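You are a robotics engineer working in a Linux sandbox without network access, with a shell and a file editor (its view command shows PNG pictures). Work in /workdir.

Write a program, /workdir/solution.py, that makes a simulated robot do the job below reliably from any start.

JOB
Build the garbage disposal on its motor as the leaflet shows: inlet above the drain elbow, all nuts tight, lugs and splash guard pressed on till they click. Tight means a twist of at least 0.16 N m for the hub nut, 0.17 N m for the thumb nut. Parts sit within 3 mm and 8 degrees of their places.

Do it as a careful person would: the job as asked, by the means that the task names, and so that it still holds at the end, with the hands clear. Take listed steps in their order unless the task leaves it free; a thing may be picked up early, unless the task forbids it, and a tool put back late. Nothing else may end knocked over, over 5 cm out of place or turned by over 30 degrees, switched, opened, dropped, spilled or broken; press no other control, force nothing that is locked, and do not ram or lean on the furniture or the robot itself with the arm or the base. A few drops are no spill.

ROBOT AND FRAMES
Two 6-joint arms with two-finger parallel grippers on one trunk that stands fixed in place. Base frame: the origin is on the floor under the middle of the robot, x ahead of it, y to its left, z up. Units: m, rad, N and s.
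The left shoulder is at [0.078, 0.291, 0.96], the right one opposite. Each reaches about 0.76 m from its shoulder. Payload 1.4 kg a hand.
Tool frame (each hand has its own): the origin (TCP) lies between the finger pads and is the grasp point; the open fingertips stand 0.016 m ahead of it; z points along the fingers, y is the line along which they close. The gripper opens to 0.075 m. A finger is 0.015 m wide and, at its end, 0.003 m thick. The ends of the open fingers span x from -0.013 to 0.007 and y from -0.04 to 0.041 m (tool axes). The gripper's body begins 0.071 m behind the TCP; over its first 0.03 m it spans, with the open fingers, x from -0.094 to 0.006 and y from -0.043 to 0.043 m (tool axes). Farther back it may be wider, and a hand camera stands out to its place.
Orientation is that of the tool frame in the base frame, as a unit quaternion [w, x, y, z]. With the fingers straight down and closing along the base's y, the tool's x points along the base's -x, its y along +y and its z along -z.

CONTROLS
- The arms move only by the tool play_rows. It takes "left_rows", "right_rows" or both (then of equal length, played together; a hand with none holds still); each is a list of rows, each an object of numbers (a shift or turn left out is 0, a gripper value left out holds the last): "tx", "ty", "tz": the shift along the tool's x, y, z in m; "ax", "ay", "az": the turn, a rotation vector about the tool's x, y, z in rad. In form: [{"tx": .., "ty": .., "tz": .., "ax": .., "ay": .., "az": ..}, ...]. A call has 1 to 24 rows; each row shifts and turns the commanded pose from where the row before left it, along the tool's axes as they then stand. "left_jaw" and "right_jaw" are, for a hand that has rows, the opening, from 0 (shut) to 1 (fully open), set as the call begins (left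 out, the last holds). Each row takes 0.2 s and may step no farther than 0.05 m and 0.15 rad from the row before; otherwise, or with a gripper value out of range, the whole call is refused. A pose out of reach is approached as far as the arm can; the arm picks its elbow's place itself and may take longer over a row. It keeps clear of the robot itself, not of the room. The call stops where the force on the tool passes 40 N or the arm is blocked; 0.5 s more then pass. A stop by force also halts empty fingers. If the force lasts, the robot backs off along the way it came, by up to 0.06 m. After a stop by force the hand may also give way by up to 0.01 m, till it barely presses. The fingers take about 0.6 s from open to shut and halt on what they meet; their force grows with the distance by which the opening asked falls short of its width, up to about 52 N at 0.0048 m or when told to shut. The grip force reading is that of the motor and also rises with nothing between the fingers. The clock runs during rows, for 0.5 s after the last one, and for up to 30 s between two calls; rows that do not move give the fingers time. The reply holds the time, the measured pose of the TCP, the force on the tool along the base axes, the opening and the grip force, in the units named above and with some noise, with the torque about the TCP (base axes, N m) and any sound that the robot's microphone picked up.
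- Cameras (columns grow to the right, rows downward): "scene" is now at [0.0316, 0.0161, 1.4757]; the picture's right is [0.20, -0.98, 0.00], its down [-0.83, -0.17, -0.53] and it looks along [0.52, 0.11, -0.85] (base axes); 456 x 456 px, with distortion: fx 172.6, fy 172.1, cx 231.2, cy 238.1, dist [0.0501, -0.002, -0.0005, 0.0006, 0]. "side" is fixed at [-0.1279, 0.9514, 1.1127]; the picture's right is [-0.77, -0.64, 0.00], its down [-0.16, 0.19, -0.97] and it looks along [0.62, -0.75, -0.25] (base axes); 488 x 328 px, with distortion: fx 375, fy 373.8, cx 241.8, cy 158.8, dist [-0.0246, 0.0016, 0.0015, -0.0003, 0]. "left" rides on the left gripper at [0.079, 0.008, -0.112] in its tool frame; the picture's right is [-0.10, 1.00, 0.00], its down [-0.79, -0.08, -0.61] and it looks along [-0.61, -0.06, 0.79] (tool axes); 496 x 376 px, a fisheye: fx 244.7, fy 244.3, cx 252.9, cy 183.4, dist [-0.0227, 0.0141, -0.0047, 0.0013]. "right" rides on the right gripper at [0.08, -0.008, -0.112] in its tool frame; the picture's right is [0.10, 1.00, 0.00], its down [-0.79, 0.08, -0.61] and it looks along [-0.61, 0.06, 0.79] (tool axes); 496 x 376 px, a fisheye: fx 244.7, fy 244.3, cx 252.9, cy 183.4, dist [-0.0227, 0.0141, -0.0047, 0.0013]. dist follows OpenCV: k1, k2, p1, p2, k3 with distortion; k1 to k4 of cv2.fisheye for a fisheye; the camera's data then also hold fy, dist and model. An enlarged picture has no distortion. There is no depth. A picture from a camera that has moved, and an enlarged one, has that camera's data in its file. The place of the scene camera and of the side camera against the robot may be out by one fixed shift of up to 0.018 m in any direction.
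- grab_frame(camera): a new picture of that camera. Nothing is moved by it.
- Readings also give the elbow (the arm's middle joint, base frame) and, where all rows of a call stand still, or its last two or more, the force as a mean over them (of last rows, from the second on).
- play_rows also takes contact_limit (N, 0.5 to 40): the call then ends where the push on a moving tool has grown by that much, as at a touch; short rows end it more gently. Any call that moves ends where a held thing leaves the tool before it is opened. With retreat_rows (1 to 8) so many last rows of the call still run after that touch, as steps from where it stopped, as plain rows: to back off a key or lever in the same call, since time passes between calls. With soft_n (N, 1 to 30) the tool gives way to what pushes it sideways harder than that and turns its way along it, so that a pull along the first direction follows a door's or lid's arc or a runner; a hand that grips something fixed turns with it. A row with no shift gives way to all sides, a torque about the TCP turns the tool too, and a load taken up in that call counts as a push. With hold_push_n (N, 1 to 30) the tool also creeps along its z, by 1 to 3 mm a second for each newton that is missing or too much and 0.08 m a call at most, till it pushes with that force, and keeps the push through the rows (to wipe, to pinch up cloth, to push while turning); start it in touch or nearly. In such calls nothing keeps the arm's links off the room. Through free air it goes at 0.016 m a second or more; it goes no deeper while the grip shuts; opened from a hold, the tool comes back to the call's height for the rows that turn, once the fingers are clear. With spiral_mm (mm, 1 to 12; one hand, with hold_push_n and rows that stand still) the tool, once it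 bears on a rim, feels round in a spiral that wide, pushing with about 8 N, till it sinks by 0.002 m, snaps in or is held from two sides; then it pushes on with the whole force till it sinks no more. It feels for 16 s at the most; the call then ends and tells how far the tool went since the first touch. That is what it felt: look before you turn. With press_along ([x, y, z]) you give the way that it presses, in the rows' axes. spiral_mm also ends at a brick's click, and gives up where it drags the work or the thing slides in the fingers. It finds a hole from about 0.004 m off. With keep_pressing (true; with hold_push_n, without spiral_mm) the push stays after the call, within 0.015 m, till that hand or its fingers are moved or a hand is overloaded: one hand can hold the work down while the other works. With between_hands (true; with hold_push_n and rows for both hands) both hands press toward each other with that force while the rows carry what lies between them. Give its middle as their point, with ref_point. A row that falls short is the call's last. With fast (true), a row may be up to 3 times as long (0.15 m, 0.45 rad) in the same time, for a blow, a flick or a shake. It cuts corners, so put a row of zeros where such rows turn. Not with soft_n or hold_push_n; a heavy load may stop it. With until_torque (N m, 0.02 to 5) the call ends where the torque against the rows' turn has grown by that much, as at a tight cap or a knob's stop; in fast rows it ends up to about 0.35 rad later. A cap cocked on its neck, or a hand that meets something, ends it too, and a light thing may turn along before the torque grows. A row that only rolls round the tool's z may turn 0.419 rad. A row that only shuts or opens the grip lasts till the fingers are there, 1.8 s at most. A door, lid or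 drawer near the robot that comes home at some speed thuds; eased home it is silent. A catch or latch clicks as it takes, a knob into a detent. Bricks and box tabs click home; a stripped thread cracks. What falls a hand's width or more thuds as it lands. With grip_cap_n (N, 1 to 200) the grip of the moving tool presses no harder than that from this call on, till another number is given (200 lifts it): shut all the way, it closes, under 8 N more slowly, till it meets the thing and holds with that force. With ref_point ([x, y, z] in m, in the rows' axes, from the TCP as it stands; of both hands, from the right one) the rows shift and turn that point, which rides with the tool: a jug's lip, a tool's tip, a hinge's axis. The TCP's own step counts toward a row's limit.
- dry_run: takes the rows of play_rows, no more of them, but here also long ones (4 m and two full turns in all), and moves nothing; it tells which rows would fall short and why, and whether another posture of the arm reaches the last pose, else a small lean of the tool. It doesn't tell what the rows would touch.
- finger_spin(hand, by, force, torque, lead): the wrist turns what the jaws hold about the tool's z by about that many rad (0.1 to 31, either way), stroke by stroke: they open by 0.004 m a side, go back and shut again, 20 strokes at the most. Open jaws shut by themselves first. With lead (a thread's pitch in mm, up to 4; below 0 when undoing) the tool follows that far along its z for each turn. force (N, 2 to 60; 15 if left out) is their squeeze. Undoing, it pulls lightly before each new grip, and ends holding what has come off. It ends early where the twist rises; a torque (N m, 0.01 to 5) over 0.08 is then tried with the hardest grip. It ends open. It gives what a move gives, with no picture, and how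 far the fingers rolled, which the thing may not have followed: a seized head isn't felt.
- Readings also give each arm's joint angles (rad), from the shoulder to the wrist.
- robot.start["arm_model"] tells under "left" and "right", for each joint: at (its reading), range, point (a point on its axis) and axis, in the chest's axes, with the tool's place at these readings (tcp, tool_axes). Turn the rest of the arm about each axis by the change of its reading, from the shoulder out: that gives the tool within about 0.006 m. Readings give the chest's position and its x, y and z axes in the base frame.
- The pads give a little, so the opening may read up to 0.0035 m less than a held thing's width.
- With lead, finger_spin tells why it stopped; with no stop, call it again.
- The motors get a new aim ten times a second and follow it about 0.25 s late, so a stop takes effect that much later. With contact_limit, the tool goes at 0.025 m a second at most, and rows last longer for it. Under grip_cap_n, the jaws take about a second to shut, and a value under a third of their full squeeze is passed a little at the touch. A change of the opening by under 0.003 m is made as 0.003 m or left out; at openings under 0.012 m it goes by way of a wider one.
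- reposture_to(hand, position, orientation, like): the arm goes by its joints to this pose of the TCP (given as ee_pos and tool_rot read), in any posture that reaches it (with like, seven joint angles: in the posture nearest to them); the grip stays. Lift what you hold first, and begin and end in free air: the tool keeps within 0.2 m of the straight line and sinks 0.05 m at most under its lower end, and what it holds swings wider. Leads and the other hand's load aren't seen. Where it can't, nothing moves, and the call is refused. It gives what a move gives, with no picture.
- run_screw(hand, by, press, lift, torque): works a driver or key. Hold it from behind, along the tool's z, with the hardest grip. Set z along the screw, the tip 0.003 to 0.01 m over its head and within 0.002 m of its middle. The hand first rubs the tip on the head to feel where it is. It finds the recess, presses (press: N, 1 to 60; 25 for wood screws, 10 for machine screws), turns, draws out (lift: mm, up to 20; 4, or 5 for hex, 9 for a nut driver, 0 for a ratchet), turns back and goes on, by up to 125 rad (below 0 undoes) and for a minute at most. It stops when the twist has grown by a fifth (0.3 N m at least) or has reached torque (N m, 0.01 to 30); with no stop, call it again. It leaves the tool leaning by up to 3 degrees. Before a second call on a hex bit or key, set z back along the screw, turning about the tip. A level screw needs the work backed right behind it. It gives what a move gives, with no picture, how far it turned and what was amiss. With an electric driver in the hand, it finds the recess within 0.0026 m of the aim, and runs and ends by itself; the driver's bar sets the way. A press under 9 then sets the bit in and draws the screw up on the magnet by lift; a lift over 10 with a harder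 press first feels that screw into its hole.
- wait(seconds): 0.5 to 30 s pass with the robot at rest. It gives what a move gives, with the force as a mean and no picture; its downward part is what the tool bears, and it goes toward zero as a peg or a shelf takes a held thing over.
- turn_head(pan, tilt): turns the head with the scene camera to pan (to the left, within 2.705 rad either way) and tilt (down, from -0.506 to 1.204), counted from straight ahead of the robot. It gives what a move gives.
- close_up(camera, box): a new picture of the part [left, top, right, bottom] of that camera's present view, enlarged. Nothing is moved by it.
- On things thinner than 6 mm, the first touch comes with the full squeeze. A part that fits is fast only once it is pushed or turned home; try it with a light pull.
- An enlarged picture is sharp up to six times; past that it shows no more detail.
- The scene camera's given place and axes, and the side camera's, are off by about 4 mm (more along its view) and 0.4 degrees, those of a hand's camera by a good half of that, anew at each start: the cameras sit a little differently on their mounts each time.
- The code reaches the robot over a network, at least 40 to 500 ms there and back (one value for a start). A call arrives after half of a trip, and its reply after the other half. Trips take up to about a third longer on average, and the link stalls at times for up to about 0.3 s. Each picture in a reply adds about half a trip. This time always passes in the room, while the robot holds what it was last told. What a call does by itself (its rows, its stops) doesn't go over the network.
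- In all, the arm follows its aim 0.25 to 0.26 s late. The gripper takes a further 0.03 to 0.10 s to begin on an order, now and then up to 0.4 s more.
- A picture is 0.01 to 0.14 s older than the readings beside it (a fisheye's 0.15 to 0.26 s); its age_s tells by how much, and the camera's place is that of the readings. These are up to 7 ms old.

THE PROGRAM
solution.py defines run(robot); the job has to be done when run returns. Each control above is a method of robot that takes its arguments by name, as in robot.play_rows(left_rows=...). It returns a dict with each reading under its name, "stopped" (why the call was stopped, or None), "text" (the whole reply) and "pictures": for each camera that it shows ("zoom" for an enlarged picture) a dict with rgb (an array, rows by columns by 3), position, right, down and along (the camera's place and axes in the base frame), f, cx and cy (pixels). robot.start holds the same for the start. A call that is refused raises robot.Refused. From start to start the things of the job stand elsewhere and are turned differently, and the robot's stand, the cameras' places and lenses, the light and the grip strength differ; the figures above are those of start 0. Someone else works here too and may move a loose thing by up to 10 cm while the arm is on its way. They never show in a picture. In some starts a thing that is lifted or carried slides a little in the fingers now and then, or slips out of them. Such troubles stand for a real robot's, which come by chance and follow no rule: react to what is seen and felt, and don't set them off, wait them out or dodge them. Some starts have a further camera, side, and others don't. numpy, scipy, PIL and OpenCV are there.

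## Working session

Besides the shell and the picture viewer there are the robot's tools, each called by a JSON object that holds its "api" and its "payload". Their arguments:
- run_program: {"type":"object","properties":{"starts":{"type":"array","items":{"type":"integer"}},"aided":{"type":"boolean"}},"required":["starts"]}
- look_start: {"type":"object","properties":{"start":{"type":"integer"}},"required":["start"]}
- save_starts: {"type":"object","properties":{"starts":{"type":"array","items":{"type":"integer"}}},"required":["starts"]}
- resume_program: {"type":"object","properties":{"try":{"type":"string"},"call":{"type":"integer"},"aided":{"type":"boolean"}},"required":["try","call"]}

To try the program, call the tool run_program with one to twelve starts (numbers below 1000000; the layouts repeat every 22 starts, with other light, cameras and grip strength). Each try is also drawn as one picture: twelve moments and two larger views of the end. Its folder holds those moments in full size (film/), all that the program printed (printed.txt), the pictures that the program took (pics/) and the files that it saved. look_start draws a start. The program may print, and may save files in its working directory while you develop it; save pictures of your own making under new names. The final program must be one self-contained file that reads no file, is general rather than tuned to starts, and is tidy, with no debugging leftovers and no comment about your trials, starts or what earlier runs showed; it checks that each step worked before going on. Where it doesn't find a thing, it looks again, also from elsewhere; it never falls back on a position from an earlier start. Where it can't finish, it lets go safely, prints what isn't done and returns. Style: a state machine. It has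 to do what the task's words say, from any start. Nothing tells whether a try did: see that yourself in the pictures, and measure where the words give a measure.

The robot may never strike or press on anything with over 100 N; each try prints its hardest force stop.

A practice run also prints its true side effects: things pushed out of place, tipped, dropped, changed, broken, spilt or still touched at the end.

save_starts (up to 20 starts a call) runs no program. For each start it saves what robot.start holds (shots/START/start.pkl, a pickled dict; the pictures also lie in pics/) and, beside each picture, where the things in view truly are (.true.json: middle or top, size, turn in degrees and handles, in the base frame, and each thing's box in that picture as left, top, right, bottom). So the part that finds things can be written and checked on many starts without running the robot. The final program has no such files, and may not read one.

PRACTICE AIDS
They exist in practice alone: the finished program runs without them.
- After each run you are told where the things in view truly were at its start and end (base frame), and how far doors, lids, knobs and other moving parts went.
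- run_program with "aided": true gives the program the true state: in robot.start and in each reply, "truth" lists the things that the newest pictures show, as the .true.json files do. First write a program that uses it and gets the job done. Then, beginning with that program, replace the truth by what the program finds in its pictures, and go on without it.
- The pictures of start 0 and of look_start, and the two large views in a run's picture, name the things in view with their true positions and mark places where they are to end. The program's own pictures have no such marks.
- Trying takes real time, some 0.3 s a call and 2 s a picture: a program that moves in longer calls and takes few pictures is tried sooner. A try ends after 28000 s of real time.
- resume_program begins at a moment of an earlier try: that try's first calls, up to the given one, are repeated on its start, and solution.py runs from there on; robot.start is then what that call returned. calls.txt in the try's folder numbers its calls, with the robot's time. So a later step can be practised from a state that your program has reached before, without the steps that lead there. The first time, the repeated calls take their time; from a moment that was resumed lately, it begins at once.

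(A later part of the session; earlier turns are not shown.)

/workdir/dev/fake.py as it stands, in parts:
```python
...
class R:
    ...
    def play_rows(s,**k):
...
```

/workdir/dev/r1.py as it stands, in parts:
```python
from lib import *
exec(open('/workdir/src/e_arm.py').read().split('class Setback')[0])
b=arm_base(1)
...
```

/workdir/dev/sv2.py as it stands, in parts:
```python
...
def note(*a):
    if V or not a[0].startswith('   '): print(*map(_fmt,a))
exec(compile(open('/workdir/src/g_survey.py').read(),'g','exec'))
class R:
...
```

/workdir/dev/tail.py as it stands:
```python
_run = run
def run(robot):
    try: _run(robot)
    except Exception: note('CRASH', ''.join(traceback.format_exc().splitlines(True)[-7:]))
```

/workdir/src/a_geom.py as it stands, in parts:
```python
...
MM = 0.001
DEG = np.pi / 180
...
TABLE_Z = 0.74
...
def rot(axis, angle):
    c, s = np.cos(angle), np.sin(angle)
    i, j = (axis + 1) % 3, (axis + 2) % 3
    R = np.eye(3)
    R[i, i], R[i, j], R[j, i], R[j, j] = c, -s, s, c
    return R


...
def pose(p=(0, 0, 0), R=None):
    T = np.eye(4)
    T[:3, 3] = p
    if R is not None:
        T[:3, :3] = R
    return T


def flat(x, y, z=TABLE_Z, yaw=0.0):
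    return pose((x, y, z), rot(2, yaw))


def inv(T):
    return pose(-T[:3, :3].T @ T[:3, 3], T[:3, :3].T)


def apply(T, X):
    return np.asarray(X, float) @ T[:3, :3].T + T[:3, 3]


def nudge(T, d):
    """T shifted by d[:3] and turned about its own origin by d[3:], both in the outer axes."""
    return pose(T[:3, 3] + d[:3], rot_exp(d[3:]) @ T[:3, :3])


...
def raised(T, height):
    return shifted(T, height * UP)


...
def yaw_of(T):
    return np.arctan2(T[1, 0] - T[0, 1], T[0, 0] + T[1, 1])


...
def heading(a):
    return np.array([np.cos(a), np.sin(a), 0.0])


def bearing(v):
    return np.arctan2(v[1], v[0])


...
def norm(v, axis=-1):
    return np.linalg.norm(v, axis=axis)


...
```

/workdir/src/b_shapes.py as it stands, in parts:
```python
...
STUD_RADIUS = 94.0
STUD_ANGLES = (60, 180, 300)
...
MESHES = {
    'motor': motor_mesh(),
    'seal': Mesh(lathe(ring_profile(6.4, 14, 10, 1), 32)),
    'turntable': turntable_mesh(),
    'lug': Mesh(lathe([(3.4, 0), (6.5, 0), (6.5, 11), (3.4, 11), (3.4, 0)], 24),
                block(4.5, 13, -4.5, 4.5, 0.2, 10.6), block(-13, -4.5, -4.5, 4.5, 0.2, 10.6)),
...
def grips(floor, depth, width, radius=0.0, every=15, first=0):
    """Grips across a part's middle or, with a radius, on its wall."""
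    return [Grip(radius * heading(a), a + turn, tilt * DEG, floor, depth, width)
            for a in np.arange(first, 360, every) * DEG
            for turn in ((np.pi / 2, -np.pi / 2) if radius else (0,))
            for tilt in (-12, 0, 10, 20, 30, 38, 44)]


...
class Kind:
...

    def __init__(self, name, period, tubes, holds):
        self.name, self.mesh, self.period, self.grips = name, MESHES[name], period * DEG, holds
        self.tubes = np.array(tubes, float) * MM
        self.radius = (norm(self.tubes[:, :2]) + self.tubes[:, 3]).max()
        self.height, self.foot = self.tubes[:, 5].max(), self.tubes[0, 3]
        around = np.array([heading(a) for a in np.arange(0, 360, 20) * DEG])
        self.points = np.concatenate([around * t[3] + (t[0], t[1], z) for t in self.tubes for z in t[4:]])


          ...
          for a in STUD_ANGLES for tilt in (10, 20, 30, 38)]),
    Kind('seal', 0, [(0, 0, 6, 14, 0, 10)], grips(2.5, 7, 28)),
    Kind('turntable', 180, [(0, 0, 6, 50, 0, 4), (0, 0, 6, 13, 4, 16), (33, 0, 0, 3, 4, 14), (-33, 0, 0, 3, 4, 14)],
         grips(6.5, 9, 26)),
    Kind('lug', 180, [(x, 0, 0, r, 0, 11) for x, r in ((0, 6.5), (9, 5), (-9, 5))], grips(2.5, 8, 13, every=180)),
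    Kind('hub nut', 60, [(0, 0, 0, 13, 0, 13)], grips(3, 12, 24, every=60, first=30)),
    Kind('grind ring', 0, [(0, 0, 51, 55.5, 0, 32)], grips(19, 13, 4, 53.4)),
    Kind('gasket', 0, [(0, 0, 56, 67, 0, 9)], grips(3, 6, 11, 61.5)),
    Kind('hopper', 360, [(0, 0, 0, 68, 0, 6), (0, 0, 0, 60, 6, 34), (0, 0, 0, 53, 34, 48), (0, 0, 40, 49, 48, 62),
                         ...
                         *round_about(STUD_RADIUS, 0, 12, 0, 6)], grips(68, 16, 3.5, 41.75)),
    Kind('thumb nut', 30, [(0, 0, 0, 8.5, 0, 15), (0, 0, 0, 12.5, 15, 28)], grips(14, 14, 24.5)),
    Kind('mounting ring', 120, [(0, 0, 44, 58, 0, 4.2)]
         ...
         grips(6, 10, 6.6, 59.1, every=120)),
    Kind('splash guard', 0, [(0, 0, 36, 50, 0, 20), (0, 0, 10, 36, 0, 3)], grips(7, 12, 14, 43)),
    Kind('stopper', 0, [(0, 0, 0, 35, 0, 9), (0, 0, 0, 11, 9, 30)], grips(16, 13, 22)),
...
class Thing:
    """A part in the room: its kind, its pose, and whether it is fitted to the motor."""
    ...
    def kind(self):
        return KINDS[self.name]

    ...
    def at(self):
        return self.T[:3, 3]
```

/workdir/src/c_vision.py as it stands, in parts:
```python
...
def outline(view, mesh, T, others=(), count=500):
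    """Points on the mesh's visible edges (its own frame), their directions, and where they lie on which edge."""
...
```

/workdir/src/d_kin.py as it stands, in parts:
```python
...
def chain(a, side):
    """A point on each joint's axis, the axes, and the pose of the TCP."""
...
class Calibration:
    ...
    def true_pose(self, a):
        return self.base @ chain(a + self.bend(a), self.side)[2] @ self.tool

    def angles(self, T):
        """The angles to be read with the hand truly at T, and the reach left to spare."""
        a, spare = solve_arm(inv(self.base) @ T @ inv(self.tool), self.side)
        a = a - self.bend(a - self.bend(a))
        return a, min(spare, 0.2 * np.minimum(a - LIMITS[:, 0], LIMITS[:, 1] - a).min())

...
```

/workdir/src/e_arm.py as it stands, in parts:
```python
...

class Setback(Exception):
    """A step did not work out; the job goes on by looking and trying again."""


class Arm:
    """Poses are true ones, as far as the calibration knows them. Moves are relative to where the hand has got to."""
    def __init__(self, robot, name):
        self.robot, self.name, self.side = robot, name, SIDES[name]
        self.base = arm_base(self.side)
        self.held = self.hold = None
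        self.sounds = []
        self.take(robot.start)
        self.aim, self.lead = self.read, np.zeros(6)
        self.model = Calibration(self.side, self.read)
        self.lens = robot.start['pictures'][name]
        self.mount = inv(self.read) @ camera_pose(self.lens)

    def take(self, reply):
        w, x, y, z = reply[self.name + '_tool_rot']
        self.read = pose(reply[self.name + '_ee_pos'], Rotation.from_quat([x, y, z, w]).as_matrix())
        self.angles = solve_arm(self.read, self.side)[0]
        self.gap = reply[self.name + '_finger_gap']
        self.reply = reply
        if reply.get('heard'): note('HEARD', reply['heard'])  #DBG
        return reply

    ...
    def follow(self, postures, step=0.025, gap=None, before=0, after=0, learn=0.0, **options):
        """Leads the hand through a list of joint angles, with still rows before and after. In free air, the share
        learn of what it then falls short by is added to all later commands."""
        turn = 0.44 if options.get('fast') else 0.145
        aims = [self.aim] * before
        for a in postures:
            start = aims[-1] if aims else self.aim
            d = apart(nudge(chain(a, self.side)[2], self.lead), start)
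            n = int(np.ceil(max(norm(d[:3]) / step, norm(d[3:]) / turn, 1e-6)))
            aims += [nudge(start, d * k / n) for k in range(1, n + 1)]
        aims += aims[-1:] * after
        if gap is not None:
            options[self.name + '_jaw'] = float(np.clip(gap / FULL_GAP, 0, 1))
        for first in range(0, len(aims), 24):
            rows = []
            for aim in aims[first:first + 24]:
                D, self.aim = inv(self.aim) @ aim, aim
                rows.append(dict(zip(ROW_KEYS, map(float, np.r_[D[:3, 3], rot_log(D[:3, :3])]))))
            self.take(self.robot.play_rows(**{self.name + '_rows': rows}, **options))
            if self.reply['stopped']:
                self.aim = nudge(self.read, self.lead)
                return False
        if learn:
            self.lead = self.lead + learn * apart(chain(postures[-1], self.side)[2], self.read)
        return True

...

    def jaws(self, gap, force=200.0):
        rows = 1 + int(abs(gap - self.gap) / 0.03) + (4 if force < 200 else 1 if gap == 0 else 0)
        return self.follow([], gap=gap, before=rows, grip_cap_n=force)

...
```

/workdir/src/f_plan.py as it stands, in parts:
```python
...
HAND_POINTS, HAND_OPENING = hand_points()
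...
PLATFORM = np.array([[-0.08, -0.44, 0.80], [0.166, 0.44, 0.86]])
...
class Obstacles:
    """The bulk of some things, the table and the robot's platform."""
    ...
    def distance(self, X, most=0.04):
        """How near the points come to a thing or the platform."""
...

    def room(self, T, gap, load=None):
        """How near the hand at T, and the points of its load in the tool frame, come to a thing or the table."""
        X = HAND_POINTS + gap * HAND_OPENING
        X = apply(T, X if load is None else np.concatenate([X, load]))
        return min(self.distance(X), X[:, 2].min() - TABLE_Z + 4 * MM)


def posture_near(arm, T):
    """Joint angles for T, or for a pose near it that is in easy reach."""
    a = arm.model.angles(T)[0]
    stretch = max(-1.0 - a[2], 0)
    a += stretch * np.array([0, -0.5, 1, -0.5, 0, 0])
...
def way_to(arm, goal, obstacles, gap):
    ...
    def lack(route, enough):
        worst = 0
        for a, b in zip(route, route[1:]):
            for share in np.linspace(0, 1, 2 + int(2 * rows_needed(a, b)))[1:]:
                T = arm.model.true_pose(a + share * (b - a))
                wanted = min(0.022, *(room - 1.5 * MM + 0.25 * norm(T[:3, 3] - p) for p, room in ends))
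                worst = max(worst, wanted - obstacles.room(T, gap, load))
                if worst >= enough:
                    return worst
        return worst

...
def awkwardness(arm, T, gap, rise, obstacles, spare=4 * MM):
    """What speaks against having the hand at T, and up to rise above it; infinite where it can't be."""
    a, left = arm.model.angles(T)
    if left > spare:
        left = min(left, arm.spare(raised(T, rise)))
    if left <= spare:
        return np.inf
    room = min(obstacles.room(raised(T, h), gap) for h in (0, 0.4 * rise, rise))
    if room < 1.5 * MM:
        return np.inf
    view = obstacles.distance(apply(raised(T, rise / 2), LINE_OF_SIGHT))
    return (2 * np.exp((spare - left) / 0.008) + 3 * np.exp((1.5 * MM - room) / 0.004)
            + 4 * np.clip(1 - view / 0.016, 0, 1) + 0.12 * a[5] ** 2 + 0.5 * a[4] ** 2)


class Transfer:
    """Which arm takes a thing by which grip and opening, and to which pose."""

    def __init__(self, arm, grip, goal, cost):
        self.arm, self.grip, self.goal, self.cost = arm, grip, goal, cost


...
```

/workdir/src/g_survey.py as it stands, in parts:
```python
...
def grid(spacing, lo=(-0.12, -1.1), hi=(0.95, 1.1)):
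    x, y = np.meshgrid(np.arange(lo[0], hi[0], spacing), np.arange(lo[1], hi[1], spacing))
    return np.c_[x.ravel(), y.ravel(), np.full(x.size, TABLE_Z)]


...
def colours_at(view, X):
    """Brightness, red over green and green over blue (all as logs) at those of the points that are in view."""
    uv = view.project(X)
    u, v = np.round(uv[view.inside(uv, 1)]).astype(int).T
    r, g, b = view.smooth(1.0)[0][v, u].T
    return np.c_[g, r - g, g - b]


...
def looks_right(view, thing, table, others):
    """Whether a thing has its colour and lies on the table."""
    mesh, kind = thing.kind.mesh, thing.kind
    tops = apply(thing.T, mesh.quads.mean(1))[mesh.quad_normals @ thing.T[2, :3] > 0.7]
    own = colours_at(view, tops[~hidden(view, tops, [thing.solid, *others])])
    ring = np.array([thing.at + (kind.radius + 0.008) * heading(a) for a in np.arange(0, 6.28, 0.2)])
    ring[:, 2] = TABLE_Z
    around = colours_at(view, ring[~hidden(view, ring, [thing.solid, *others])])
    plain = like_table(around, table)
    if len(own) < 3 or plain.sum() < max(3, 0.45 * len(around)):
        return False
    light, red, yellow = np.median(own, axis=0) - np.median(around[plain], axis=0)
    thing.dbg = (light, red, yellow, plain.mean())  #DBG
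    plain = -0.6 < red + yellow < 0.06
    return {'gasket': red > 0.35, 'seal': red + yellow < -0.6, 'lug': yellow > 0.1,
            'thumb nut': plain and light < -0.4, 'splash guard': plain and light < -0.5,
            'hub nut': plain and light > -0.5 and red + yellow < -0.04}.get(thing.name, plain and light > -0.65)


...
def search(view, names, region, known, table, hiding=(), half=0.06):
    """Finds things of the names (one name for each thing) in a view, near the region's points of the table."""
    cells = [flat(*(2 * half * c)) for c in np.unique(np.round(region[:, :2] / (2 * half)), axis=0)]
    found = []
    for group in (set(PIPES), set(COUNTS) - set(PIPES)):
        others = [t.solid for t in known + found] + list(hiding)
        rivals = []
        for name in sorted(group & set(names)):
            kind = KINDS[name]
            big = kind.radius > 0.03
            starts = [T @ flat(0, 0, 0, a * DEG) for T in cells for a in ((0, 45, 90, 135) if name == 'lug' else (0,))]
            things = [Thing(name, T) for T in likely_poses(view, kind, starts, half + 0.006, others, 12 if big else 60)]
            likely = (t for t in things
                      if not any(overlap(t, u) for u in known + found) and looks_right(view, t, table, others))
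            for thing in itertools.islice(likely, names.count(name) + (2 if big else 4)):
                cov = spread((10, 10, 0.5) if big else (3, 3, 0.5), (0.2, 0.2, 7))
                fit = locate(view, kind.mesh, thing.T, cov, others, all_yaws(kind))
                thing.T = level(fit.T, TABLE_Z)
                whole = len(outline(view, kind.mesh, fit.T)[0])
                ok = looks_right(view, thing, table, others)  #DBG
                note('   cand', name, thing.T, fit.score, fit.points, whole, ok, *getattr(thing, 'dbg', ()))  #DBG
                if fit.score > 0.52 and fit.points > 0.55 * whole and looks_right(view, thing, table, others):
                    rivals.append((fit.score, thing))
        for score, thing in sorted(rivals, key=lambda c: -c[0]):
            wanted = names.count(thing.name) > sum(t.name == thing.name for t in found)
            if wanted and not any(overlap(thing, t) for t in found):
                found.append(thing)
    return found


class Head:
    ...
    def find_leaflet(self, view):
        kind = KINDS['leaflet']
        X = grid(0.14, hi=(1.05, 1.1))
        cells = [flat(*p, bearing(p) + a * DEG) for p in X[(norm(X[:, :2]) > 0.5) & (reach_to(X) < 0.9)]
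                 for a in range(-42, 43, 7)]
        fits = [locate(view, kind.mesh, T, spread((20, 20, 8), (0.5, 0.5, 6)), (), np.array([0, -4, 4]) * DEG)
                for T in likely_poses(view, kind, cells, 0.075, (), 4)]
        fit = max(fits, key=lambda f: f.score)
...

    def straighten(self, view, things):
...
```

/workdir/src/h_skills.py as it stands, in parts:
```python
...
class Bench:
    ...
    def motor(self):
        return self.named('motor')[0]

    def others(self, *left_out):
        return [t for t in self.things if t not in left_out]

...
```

```bash
cd /workdir; f=$(ls -d runs/023_*)/solution.py; n=$(grep -n "^def run" $f | tail -2 | head -1 | cut -d: -f1); sed -n "$n,\$p" $f | head -n -4 | cut -c1-200; tail -12 runs/023*/log.txt | cut -c1-190; cat runs/024*/log.txt | cut -c1-190 | awk 'NR%2==1'; grep RESULT runs/0{19,21,26,28}*/log.txt | cut -c1-110
```

```text
def run(robot):
    b=boot(robot);m=b.motor;arm,tr,g,seat=b.cur;nut=arm.held;axis,z,lo,hi=b.scr
    z-=.003
    def at(yaw,dz=0): return pose((axis[0],axis[1],z+dz),tool_axes(yaw))
    def rep(tag,T):
        b.robot.grab_frame(camera='scene');note(tag,apart(arm.T,T),'q6 %.2f gap %.1f'%(arm.angles[5],arm.gap*1e3),arm.reply['left_force'],arm.reply['left_ft_torque'],arm.reply['left_finger_force'],tru
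    for k in range(6):
        n=12
        arm.move(*[at(y) for y in np.linspace(lo,hi,n)],gap=.036,before=1,fast=True,step=.05);rep('back',at(hi))
        arm.move(*[at(y,-.002*(i>0)) for i,y in enumerate(np.linspace(hi,lo,n))],gap=0,before=3,grip_cap_n=12,fast=True,step=.05,until_torque=.25);rep('turn',at(lo))
        checkpoint(b,'spun')
        if arm.reply['stopped']: break
220 358 turn [1.4 0.6 -0.5 | 0.1 -0.0 0.4] q6 -1.52 gap 22.4 [5.8, 0.3, 3.1] [-0.14, 0.07, 0.05] 8.9 ([0.893, 0.906], 83.0, 0) ([0.876, 0.892], -43.0, 0)
220 358 == CHECKPOINT spun real 269 cpu 1
222 362 back [-0.7 -2.0 0.6 | -0.1 0.3 -0.3] q6 1.51 gap 36.3 [7.8, 0.4, 0.2] [0.04, 0.0, -0.15] 0 ([0.893, 0.906], 83.0, 0) ([0.876, 0.892], -43.0, 0)
224 368 turn [1.3 0.3 -0.6 | -0.2 -0.0 0.4] q6 -1.52 gap 22.1 [5.0, 0.3, 1.6] [0.01, -0.07, 0.08] 14.3 ([0.893, 0.906], -98.0, 0) ([0.876, 0.892], -43.0, 0)
224 368 == CHECKPOINT spun real 297 cpu 1
226 371 back [-0.0 -2.1 0.7 | -0.1 0.2 -0.6] q6 1.51 gap 36.3 [10.1, 1.9, 0.5] [-0.04, 0.09, -0.12] 0 ([0.893, 0.906], -98.0, 0) ([0.876, 0.892], -43.0, 0)
228 377 turn [1.3 0.5 0.2 | 0.2 0.0 0.7] q6 -1.51 gap 22.1 [5.4, -0.4, 2.3] [-0.13, -0.1, 0.09] 14.2 ([0.892, 0.905], 83.0, 0) ([0.876, 0.892], -43.0, 0)
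228 377 == CHECKPOINT spun real 319 cpu 1
230 381 back [-0.6 -2.8 1.0 | -0.2 0.4 -0.5] q6 1.51 gap 36.0 [7.9, 2.0, 0.4] [-0.1, 0.1, -0.11] 0 ([0.892, 0.905], 82.0, 0) ([0.876, 0.892], -43.0, 0)
231 386 STOPPED stopped in row 10 (left hand): the torque grew by the amount asked; the commanded pose is now the measured one
232 386 turn [-4.7 -1.2 1.2 | 0.7 0.9 105.7] q6 0.18 gap 23.1 [-0.6, 0.9, 2.4] [-0.03, 0.09, -0.03] 5.9 ([0.892, 0.905], 15.0, 0) ([0.876, 0.892], -44.0, 0)
232 386 == CHECKPOINT spun real 342 cpu 1
234 387 shut [-4.8 -1.5 1.1 | -0.2 1.0 -0.0] q6 0.17 gap 22.1 [0.6, -0.9, 0.5] [0.07, -0.02, 0.09] 49 ([0.892, 0.905], 14.0, 0) -44 -106
238 390 tw 1 [-4.5 -1.6 1.0 | -0.2 0.8 1.7] q6 0.17 gap 22.1 [-2.2, -0.3, 0.2] [0.09, -0.02, 0.24] 49.1 ([0.892, 0.905], 14.0, 0) -44 -106
242 393 tw 3 [-4.5 -1.5 1.0 | -0.3 1.2 2.4] q6 0.15 gap 22.1 [-3.1, -0.6, 0.0] [0.26, 0.02, 0.3] 49.3 ([0.892, 0.905], 12.0, 0) -45 -106
246 396 tw 5 [-4.5 -1.3 1.0 | -0.2 1.0 2.8] q6 0.12 gap 22.1 [0.2, 0.7, 1.0] [0.19, 0.02, 0.33] 48.8 ([0.892, 0.905], 11.0, 0) -45 -106
250 398 tw 7 [-4.5 -0.5 1.2 | -0.3 1.1 3.5] q6 0.04 gap 22.1 [-1.6, 1.0, 0.6] [0.14, -0.01, 0.43] 48.9 ([0.892, 0.905], 6.0, 0) -46 -106
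254 401 tw 9 [-5.0 -0.4 1.2 | -0.2 1.0 4.2] q6 -0.04 gap 22.4 [-0.1, 0.0, 1.4] [0.15, -0.1, 0.57] 49.3 ([0.892, 0.905], 2.0, 0) -47 -106
258 404 tw 11 [-5.6 0.5 1.3 | -0.4 1.2 3.8] q6 -0.14 gap 22.8 [-1.4, -0.5, 0.2] [0.16, -0.05, 0.45] 51.7 ([0.892, 0.905], 1.0, 0) -48 -106
262 407 tw 13 [-6.5 1.3 1.1 | -0.0 1.3 3.2] q6 -0.24 gap 22.8 [1.2, 0.3, 2.2] [0.04, -0.09, 0.36] 53.3 ([0.892, 0.905], 0.0, 0) -49 -106
264 409 tw 14 [-21.9 2.9 4.0 | 0.6 5.3 0.2] q6 -0.34 gap 0.0 [0.1, -0.1, 1.0] [0.0, 0.11, 0.02] 41.2 ([0.892, 0.905], 0.0, 0) -49 -106
268 412 tw 16 [-15.3 3.5 2.6 | 1.0 3.7 0.7] q6 -0.42 gap 0.0 [-2.2, 1.0, 2.6] [-0.06, 0.05, 0.05] 40.9 ([0.892, 0.905], 0.0, 0) -49 -106
272 415 tw 18 [-15.0 4.7 2.4 | 1.0 3.5 0.7] q6 -0.52 gap 0.0 [-1.1, 1.7, 2.4] [-0.03, 0.02, 0.04] 40.6 ([0.892, 0.905], 0.0, 0) -49 -106
276 418 tw 20 [-14.2 5.5 2.5 | 1.2 3.5 0.5] q6 -0.62 gap 0.0 [-0.4, 0.3, 2.6] [0.0, 0.04, 0.04] 41.2 ([0.892, 0.905], 0.0, 0) -49 -106
280 421 tw 22 [-13.9 6.2 2.1 | 1.3 3.3 0.8] q6 -0.71 gap 0.0 [-2.4, 1.8, 1.6] [-0.03, -0.02, 0.1] 41.1 ([0.892, 0.905], 0.0, 0) -49 -106
284 424 tw 24 [-13.2 6.7 2.2 | 1.5 3.0 0.7] q6 -0.81 gap 0.0 [-1.6, 2.6, 2.0] [-0.05, 0.09, 0.03] 41 ([0.892, 0.905], 0.0, 0) -49 -106
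runs/019_start14/log.txt:91 115 RESULT seal 0.72 [0.6 0.3 0.9 | -1.5 0.1 -0.3] [([0.388, 0.298, 0.871], [0.866
runs/019_start14/log.txt:119 156 RESULT turntable 0.795 [-0.1 0.3 0.5 | 0.1 0.4 -0.2] [([0.388, 0.298, 0.884],
runs/021_start14/log.txt:159 213 RESULT lug 0.858 [2.3 0.4 -3.9 | 1.0 -3.2 3.7] [([0.288, 0.332, 0.745], [0.74
runs/026_start14/log.txt:235 388 RESULT hub nut 0.704 [-0.5 -0.0 0.2 | 1.5 1.2 -19.8] [([0.388, 0.298, 0.898],
runs/026_start14/log.txt:266 430 RESULT grind ring 0.784 [1.1 -0.8 -0.2 | 0.1 -0.4 0.1] [([0.389, 0.297, 0.882
runs/026_start14/log.txt:289 466 RESULT gasket 0.753 [-0.7 -0.5 2.4 | 0.2 -0.4 1.4] [([0.389, 0.298, 0.884], [
runs/026_start14/log.txt:316 505 RESULT hopper 0.698 [-0.1 0.7 -1.1 | -0.3 0.4 0.1] [([0.391, 0.309, 0.931], [
runs/028_start14/log.txt:423 731 RESULT mounting ring 0.815 [0.1 0.2 0.1 | -0.1 0.1 0.6] [([0.392, 0.298, 0.95
```

```bash
cd /workdir; git init -q 2>/dev/null; printf 'runs/\nshots/\nview/\n*.pyc\nstart0/\n' > .gitignore; git add -A >/dev/null 2>&1; git -c user.name=a -c user.email=a@b commit -qm base 2>&1 | head -2; python3 - <<'E'
def sub(p,*pairs):
    s=open(p).read()
    for a,b in pairs:
        assert a in s,(p,a)
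        s=s.replace(a,b)
    open(p,'w').write(s)
sub('src/b_shapes.py',
("for tilt in (-12, 0, 10, 20, 30, 38, 44)]","for tilt in (-12, 0, 8, 15, 22, 30, 38, 44, 50)]"),
("grips(2.5, 8, 13, every=180))","\n         grips(2.5, 8, 13, every=180) + grips(2.5, 8, 26, every=180, first=90))"),
("(-9, 5))], \n","(-9, 5))],\n"),
("grips(3, 12, 24, every=60, first=30)","grips(4, 12, 23, every=60, first=30)"),
("grips(14, 14, 24.5)","grips(15, 14, 24.5)"),
('''    def __init__(self, name, period, tubes, holds):
        self.name, self.mesh, self.period, self.grips = name, MESHES[name], period * DEG, holds
''','''    def __init__(self, name, period, tubes, holds, squeeze=200.0):
        self.name, self.mesh, self.period = name, MESHES[name], period * DEG
        self.grips, self.squeeze = holds, squeeze
'''),
("grips(2.5, 7, 28))","grips(2.5, 7, 28), squeeze=5.0)"),
("grips(3, 6, 11, 61.5))","grips(3, 6, 11, 61.5), squeeze=25.0)"),
("grips(7, 12, 14, 43))","grips(7, 12, 14, 43), squeeze=30.0)"),
)
sub('src/e_arm.py',
('''

class Setback(Exception):
    """A step did not work out; the job goes on by looking and trying again."""
''','''STIFFNESS = np.array([80, 80, 80, 10, 10, 10])


class Setback(Exception):
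    """A step did not work out; the job goes on by looking and trying again. The thing, if any, may lie elsewhere."""

    def __init__(self, text, thing=None):
        super().__init__(text)
        self.thing = thing
'''),
("        self.sounds = []\n","        self.clicked = self.trusted = False\n"),
("        self.reply = reply\n","""        self.force, self.twist = np.array(reply[self.name + '_force']), reply[self.name + '_ft_torque'][2]
        self.clicked |= any(sound in str(reply.get('heard')) for sound in ('snap', 'click'))
"""),
("""            if self.reply['stopped']:
                self.aim = nudge(self.read, self.lead)
                return False
""","""            if stopped:
                self.aim = nudge(self.read, self.lead)
                if 'torque grew' in stopped:
                    return False
                thing = self.held
                if 'left the tool' in stopped:
                    self.held = None
                raise Setback('the %s arm %s' % (self.name, stopped), thing)
"""),
("            self.take(self.robot.play_rows(**{self.name + '_rows': rows}, **options))\n","            stopped = self.take(self.robot.play_rows(**{self.name + '_rows': rows}, **options))['stopped']\n"),
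('''        learn of what it then falls short by is added to all later commands."""''','''        learn of what it then falls short by is added to all later commands. False if a torque ended it."""'''),
('''    def jaws(self''','''    def pushing(self, T, force):
        """The angles to ask for, so that the soft joints hold the hand at T while its tips push with the force."""
        a = self.model.angles(T)[0]
        points, axes, hand = chain(a, self.side)
        return a + np.cross(axes, apply(hand, (0, 0, 0.012)) - points) @ force / STIFFNESS

    def jaws(self'''),
)
sub('src/f_plan.py',
('''    def room(self, T, gap, load=None):
        """How near the hand at T, and the points of its load in the tool frame, come to a thing or the table."""
        X = HAND_POINTS + gap * HAND_OPENING
        X = apply(T, X if load is None else np.concatenate([X, load]))
        return min(self.distance(X), X[:, 2].min() - TABLE_Z + 4 * MM)
''','''    def room(self, T, gap, load=None):
        """How near the hand at T, and the points of its load in the tool frame, come to a thing or the table."""
        X = HAND_POINTS + gap * HAND_OPENING
        X = apply(T, X if load is None else np.concatenate([X, load]))
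        return min(self.distance(X), X[:, 2].min() - TABLE_Z + 4 * MM)

    def elbow_room(self, arm, a):
        """How near the forearm and the wrist come to a thing."""
        points = apply(arm.model.base, chain(a, arm.side)[0])
        return self.distance(np.r_[np.linspace(points[3], points[2], 8)[:5], points[4:5]], 0.08) - 0.045
'''),
("worst = max(worst, wanted - obstacles.room(T, gap, load))","worst = max(worst, wanted - obstacles.room(T, gap, load), 0.004 - obstacles.elbow_room(arm, posture))"),
("                T = arm.model.true_pose(a + share * (b - a))\n","                posture = a + share * (b - a)\n                T = arm.model.true_pose(posture)\n"),
('''    room = min(obstacles.room(raised(T, h), gap) for h in (0, 0.4 * rise, rise))
    if room < 1.5 * MM:
''','''    room = obstacles.room(T, gap)
    if room >= 1.5 * MM:
        room = min(room, obstacles.elbow_room(arm, a) - 0.004,
                   *(obstacles.room(raised(T, h), gap) for h in (0.4 * rise, rise)))
    if room < 1.5 * MM:
'''),
)
s=open('src/f_plan.py').read()
s=s[:s.index('class Transfer')]+'''def roll_range(arm, axis, grip, obstacles):
    """The widest range of headings of a nut on its axis in which the hand can have it by the grip."""
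    outward = bearing(axis - arm.base) - bearing(-grip.T[:3, 0])
    best = run = []
    for yaw in outward + np.arange(-2.1, 2.11, 0.1):
        T = flat(*axis, yaw) @ grip.T
        a, spare = arm.model.angles(raised(T, 0.008))
        free = (spare > 6 * MM and obstacles.elbow_room(arm, a) > 0.008
                and min(obstacles.room(T, grip.width + more) for more in (-0.003, 0.012)) > 3.5 * MM)
        run = run + [yaw] if free else []
        best = max(best, run, key=len)
    return (best[0], best[-1]) if best else (0.0, 0.0)


def best_stroke(arm, axis, kind, obstacles):
    """The grip with which a nut is turned farthest in one stroke, and its first and last heading."""
    if norm((axis - arm.base)[:2]) > 0.6:
        return None, 0.0, 0.0
    holds = [grip for grip in kind.grips[:9] if 0 <= grip.tilt < 40 * DEG]
    strokes = [(grip, *roll_range(arm, axis, grip, obstacles)[::-1]) for grip in holds]
    grip, first, last = max(strokes, key=lambda s: min(s[1] - s[2], 3.5) - 0.6 * s[0].tilt)
    length = min(first - last, 3.5)
    if kind.name == 'hub nut':
        length = (length + 0.05) // kind.period * kind.period
    return grip, (first + last + length) / 2, (first + last - length) / 2


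class Transfer:
    """Which arm takes which thing by which grip, and to which pose."""

    def __init__(self, arm, thing, grip, goal, cost):
        self.arm, self.thing, self.grip, self.goal, self.cost = arm, thing, grip, goal, cost


def cheapest(transfers):
    return min(filter(None, transfers), key=lambda t: t.cost, default=None)


class Planner:
    """Weighs the ways to take one thing from place to place among the others."""

    def __init__(self, arms, thing, things):
        self.arms, self.thing = [arm for arm in arms if arm.trusted], thing
        self.obstacles = Obstacles([t for t in things if t is not thing])
        self.known = {}

    def rate(self, arm, T, gap, rise, spare):
        key = (arm.name, gap, rise, spare, (np.round(T[:3], 4) + 0.0).tobytes())
        if key not in self.known:
            self.known[key] = awkwardness(arm, T, gap, rise, self.obstacles, spare)
        return self.known[key]

    def near(self, *poses):
        return [arm for arm in self.arms
                if all(norm((T[:3, 3] - arm.base)[:2]) < 0.72 + self.thing.kind.radius for T in poses)]

    def taking(self, arm, source, grip):
        return self.rate(arm, source @ grip.T, grip.width + 0.014, self.thing.kind.height - grip.floor + 0.012, 3 * MM)

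    def can_take(self, source, most=np.inf):
        return any(self.taking(arm, source, grip) < most for arm in self.near(source) for grip in self.thing.kind.grips)

    def best(self, source, goals, rise=0.02, spare=3 * MM, extra=lambda arm, goal: 0.0):
        """The best transfer from the source pose to one of the goals, or None."""
        best, least = None, np.inf
        for arm in self.near(source, goals[0]):
            extras = [extra(arm, goal) for goal in goals]
            for grip in sorted(self.thing.kind.grips, key=lambda g: abs(g.tilt - 12 * DEG)):
                cost = abs(grip.tilt - 12 * DEG)
                if cost + min(extras) >= least:
                    break
                cost += self.taking(arm, source, grip)
                for goal, more in zip(goals, extras):
                    if cost + more < least:
                        total = cost + more + self.rate(arm, goal @ grip.T, grip.width + 0.006, rise, spare)
                        if total < least:
                            best, least = Transfer(arm, self.thing, grip, goal, total), total
        return best


def turns(T, period):
    """T and its like poses; with no period, T at many headings."""
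    return [T @ flat(0, 0, 0, a) for a in np.arange(0, 2 * np.pi - 1e-6, period or 15 * DEG)]


# ---------------------------------------------------------------- where to build

PLACING_REACH = {'stopper': 0.53, 'hopper': 0.55, 'mounting ring': 0.55, 'splash guard': 0.55, 'hub nut': 0.5}
EARS = [STUD_RADIUS * MM * heading(a * DEG) for a in STUD_ANGLES]


def depth_inside(hull, X):
    """How far points lie inside a convex outline."""
    sides = np.roll(hull, -1, axis=0) - hull
    to = X[..., None, :2] - hull
    return ((sides[:, 0] * to[..., 1] - sides[:, 1] * to[..., 0]) / norm(sides)).min(-1)


def platform_gap(X):
    return norm(np.maximum(np.maximum(PLATFORM[0] - X, X - PLATFORM[1]), 0)[..., :2])


def towed(T, ear, direction):
    """The poses of the motor, a centimetre apart, as it is drawn by an ear and swings in behind it."""
    poses = [T]
    for _ in range(30):
        lever, yaw = T[:3, :3] @ ear, yaw_of(T)
        yaw += 0.01 * np.cross(lever, direction)[2] / (0.055 ** 2 + lever @ lever)
        T = flat(*(apply(T, ear) + 0.01 * direction - rot(2, yaw) @ ear), yaw)
        poses.append(T)
    return poses


def site_cost(arms, T, loose):
    """The bother, counted in extra transfers, of building with the motor at T."""
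    def distances(p):
        return np.array([norm((p - apply(arm.model.base, arm.base))[:2]) for arm in arms])

    cost = sum(np.interp(distances(p).min(), (0.18, 0.23, 0.44, 0.48, 0.51, 0.54, 0.6), (8, 0, 0, 0.25, 0.8, 3, 12))
               for p in apply(T, [(0, 0, 0), *EARS]))
    middle = distances(T[:3, 3])
    for thing in loose:
        taking = distances(thing.at)
        over = middle[taking <= max(taking.min(), 0.63)].min() - PLACING_REACH.get(thing.name, 0.57)
        cost += np.interp(over, (-0.07, -0.02, 0.01), (0, 0.25, 1.2))
    return cost


def in_the_way(path, loose):
    """The loose things that the motor would run into on a path, or that it would end too close to."""
    places = np.array([T[:2, 3] for T in path])
    return [t for t in loose
            if norm(places[-1] - t.at[:2]) < 0.125 + t.kind.radius
            or norm(places[1:] - t.at[:2]).min() < min((0.125 if t.kind.height > 0.04 else 0.09) + t.kind.radius,
                                                       norm(places[0] - t.at[:2]) - 0.002)]


class Tow:
    """A way to draw the motor nearer: the arm, its grip, the motor's path, and the things to clear away first."""

    def __init__(self, arm, grip, path, blocking, cost):
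        self.arm, self.grip, self.path, self.blocking, self.cost = arm, grip, path, blocking, cost


def plan_tow(arms, motor, things, hull):
    """The best way to draw the motor to a better site, or None if it is best left where it is."""
    arms = [arm for arm in arms if arm.trusted]
    loose = [t for t in things if t.kind.grips and t is not motor and not t.fitted]
    options = []
    for k, ear in enumerate(EARS):
        for swerve in np.arange(-75, 76, 15) * DEG:
            path = towed(motor.T, ear, heading(bearing(motor.T[:3, :3] @ ear) + swerve))
            for n in range(2, len(path)):
                end = path[n][:3, 3]
                if depth_inside(hull, end) < 0.055 or platform_gap(end) < 0.15:
                    break
                blocking = in_the_way(path[:n + 1], loose)
                cost = site_cost(arms, path[n], loose) + 1 + 0.04 * n + 0.4 * swerve ** 2
                options.append((cost + sum(1 + 10 * t.kind.radius for t in blocking), k, path[:n + 1], blocking))
    best, least = None, site_cost(arms, motor.T, loose)
    obstacles = Obstacles([t for t in things if t is not motor])
    for cost, k, path, blocking in sorted(options, key=lambda o: o[0]):
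        if cost >= least:
            break
        holds = [(arm, grip) for arm in arms for grip in motor.kind.grips if norm(grip.T[:2, 3] - EARS[k][:2]) < 0.04]
        efforts = [sum(awkwardness(arm, T @ grip.T, 0.036, 0.045, obstacles) for T in (path[0], path[-1])) / 4
                   + abs(grip.tilt - 20 * DEG) for arm, grip in holds]
        if cost + min(efforts) < least:
            moved = [t for t in things if t is not motor and t not in blocking] + [Thing('motor', path[-1])]
            cramped = [t for t in loose if t not in blocking and norm(t.at - path[-1][:3, 3]) < 0.32
                       and not Planner(arms, t, moved).can_take(t.T, 2.5) and Planner(arms, t, things).can_take(t.T)]
            cost += min(efforts) + len(cramped)
            if cost < least:
                best, least = Tow(*holds[int(np.argmin(efforts))], path, blocking + cramped, cost), cost
    return best


def free_spots(thing, things, hull, arms):
    """Free places on the table for a thing, well apart, the handiest for these arms first."""
    X = grid(0.015)
    X = X[(depth_inside(hull, X) > thing.kind.foot - 0.012) & (platform_gap(X) > 0.07 + thing.kind.radius)]
    room = np.full(len(X), 0.05)
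    for other in (t for t in things if t is not thing and not t.fitted):
        if other.name == 'leaflet':
            x, y, _ = apply(inv(other.T), X).T
            gap = np.hypot(np.maximum(-x, 0), np.maximum(np.abs(y) - 0.21, 0)) - 0.03
        else:
            gap = norm((X - other.at)[:, :2]) - other.kind.radius - (0.012 if other.name == 'motor' else 0)
        room = np.minimum(room, gap - thing.kind.radius)
    X, room = X[room > 0.014], room[room > 0.014]
    cost = sum(((norm((X - arm.base)[:, :2]) - 0.38) / 0.15) ** 2 for arm in arms) - 40 * room
    spots = []
    for p in X[np.argsort(cost)]:
        if len(spots) < 14 and all(norm(p - q) > 0.04 for q in spots):
            spots.append(p)
    return spots
'''
open('src/f_plan.py','w').write(s)
sub('src/g_survey.py',
("""    plain = -0.6 < red + yellow < 0.06
    return {'gasket': red > 0.35, 'seal': red + yellow < -0.6, 'lug': yellow > 0.1,
            'thumb nut': plain and light < -0.4, 'splash guard': plain and light < -0.5,
            'hub nut': plain and light > -0.5 and red + yellow < -0.04}.get(thing.name, plain and light > -0.65)
""","""    warmth = red + yellow
    black = -0.6 < warmth < 0.06 and light < -0.4
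    steel = -0.6 < warmth < (0.02 if thing.name == 'grind ring' else -0.04) and light > -0.6
    return {'gasket': red > 0.35, 'seal': warmth < -0.6, 'lug': yellow > 0.1, 'thumb nut': black,
            'splash guard': black}.get(thing.name, steel)
"""),
("if fit.score > 0.52 and fit.points > 0.55 * whole and looks_right(view, thing, table, others):",
 "if fit.score > least and fit.points > 0.55 * whole and looks_right(view, thing, table, others):"),
("            big = kind.radius > 0.03\n","            big = kind.radius > 0.03\n            least = 0.66 if 'nut' in name else 0.56\n"),
("""        fit = max(fits, key=lambda f: f.score)
        note('leaflet', *[f.score for f in fits], fit.T)  #DBG
        return [Thing('leaflet', fit.T)] if fit.score > 0.5 else []
""","""        face_points = np.array([(0.5 * s, y, 0.866 * s) for s in np.arange(0.01, 0.3, 0.02)
                                for y in np.arange(-0.2, 0.21, 0.02)])
        for fit in sorted(fits, key=lambda f: -f.score):
            seen = colours_at(view, apply(fit.T, face_points))[:, 0] - self.table[0]
            note('leaflet', fit.score, fit.T, len(seen), np.median(seen), seen.std())  #DBG
            if fit.score > 0.6 and len(seen) > 250 and np.median(seen) > -0.45 and seen.std() > 0.12:
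                return [Thing('leaflet', fit.T)]
        return []
"""),
)
E
python3 dev/sv2.py 0,2,3,7,11,15,17,21 | grep -e leaflet -e missing
```

```text
bash: line 125: git: command not found
leaflet 0.97 (732 -224 762 y-0) 315 -0.04 0.24
tiles 13 (1799, 855, 3) t 2.6 0.5 9.5 0.8 missing []
leaflet 0.99 (680 50 754 y-7) 315 -0.05 0.23
tiles 8 (1273, 760, 3) t 2.4 0.3 6.1 0.5 missing ['motor', 'gasket', 'thumb nut']
leaflet 0.98 (-180 -628 740 y-75) 25 -0.92 0.06
leaflet 0.97 (794 -197 755 y-4) 315 -0.10 0.21
tiles 8 (1246, 544, 3) t 2.0 0.2 5.8 0.8 missing []
leaflet 0.98 (731 -61 754 y-4) 315 -0.04 0.23
tiles 11 (1597, 801, 3) t 2.1 0.4 8.3 0.8 missing ['seal']
leaflet 0.97 (679 126 756 y3) 315 -0.04 0.22
tiles 16 (1772, 963, 3) t 2.4 0.7 10.2 0.7 missing ['gasket', 'lug']
leaflet 0.95 (732 382 757 y51) 315 -0.03 0.26
tiles 10 (1489, 962, 3) t 2.1 0.4 8.0 0.5 missing ['hopper', 'gasket', 'grind ring']
leaflet 0.66 (536 -189 747 y-45) 315 -0.14 0.23
tiles 9 (1205, 963, 3) t 2.1 0.3 6.0 0.1 missing ['motor', 'hopper', 'mounting ring', 'turntable', 'splash guard', 'stopper', 'hub nut']
leaflet 0.68 (483 -577 734 y-43) 315 -0.25 0.65
tiles 9 (1313, 963, 3) t 2.1 0.3 6.0 0.3 missing ['motor', 'hopper', 'mounting ring', 'splash guard']
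```

```bash
cd /workdir; ls; wc -l src/* dev/*.py; cat build.sh
```

```text
build.sh
dev
lg.sh
pics
res.sh
runs
shots
solution.py
src
start0
view
   189 src/a_geom.py
   176 src/b_shapes.py
   287 src/c_vision.py
   108 src/d_kin.py
   162 src/e_arm.py
   346 src/f_plan.py
   237 src/g_survey.py
   176 src/h_skills.py
    25 dev/e1.py
    25 dev/e1b.py
    33 dev/fake.py
     6 dev/g1.py
    19 dev/g2.py
    63 dev/g3.py
    57 dev/harness.py
    11 dev/k1.py
    28 dev/kin0.py
    29 dev/lay.py
    25 dev/lib.py
    56 dev/models.py
    13 dev/mont.py
    12 dev/overview.py
    21 dev/r1.py
    18 dev/s1.py
    16 dev/show1.py
    14 dev/sv0.py
     8 dev/sv1.py
    33 dev/sv2.py
    10 dev/t1.py
    33 dev/t2.py
    33 dev/t3.py
    22 dev/t4.py
     4 dev/tail.py
    38 dev/x1.py
    16 dev/x2.py
    12 dev/x3.py
    19 dev/x4.py
    11 dev/x_arm.py
    53 dev/x_base.py
    23 dev/x_e1.py
    26 dev/x_e1b.py
  2493 total
#!/bin/bash
# build.sh dev [extra files] | final
cd /workdir
if [ "$1" = final ]; then cat src/*.py | grep -v '#DBG' > solution.py; else shift; cat src/*.py dev/harness.py "$@" dev/tail.py > solution.py; fi
python3 -m pyflakes solution.py 2>/dev/null | grep -v 'imported but unused'; python3 -c "compile(open('solution.py').read(),'s','exec')"
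```

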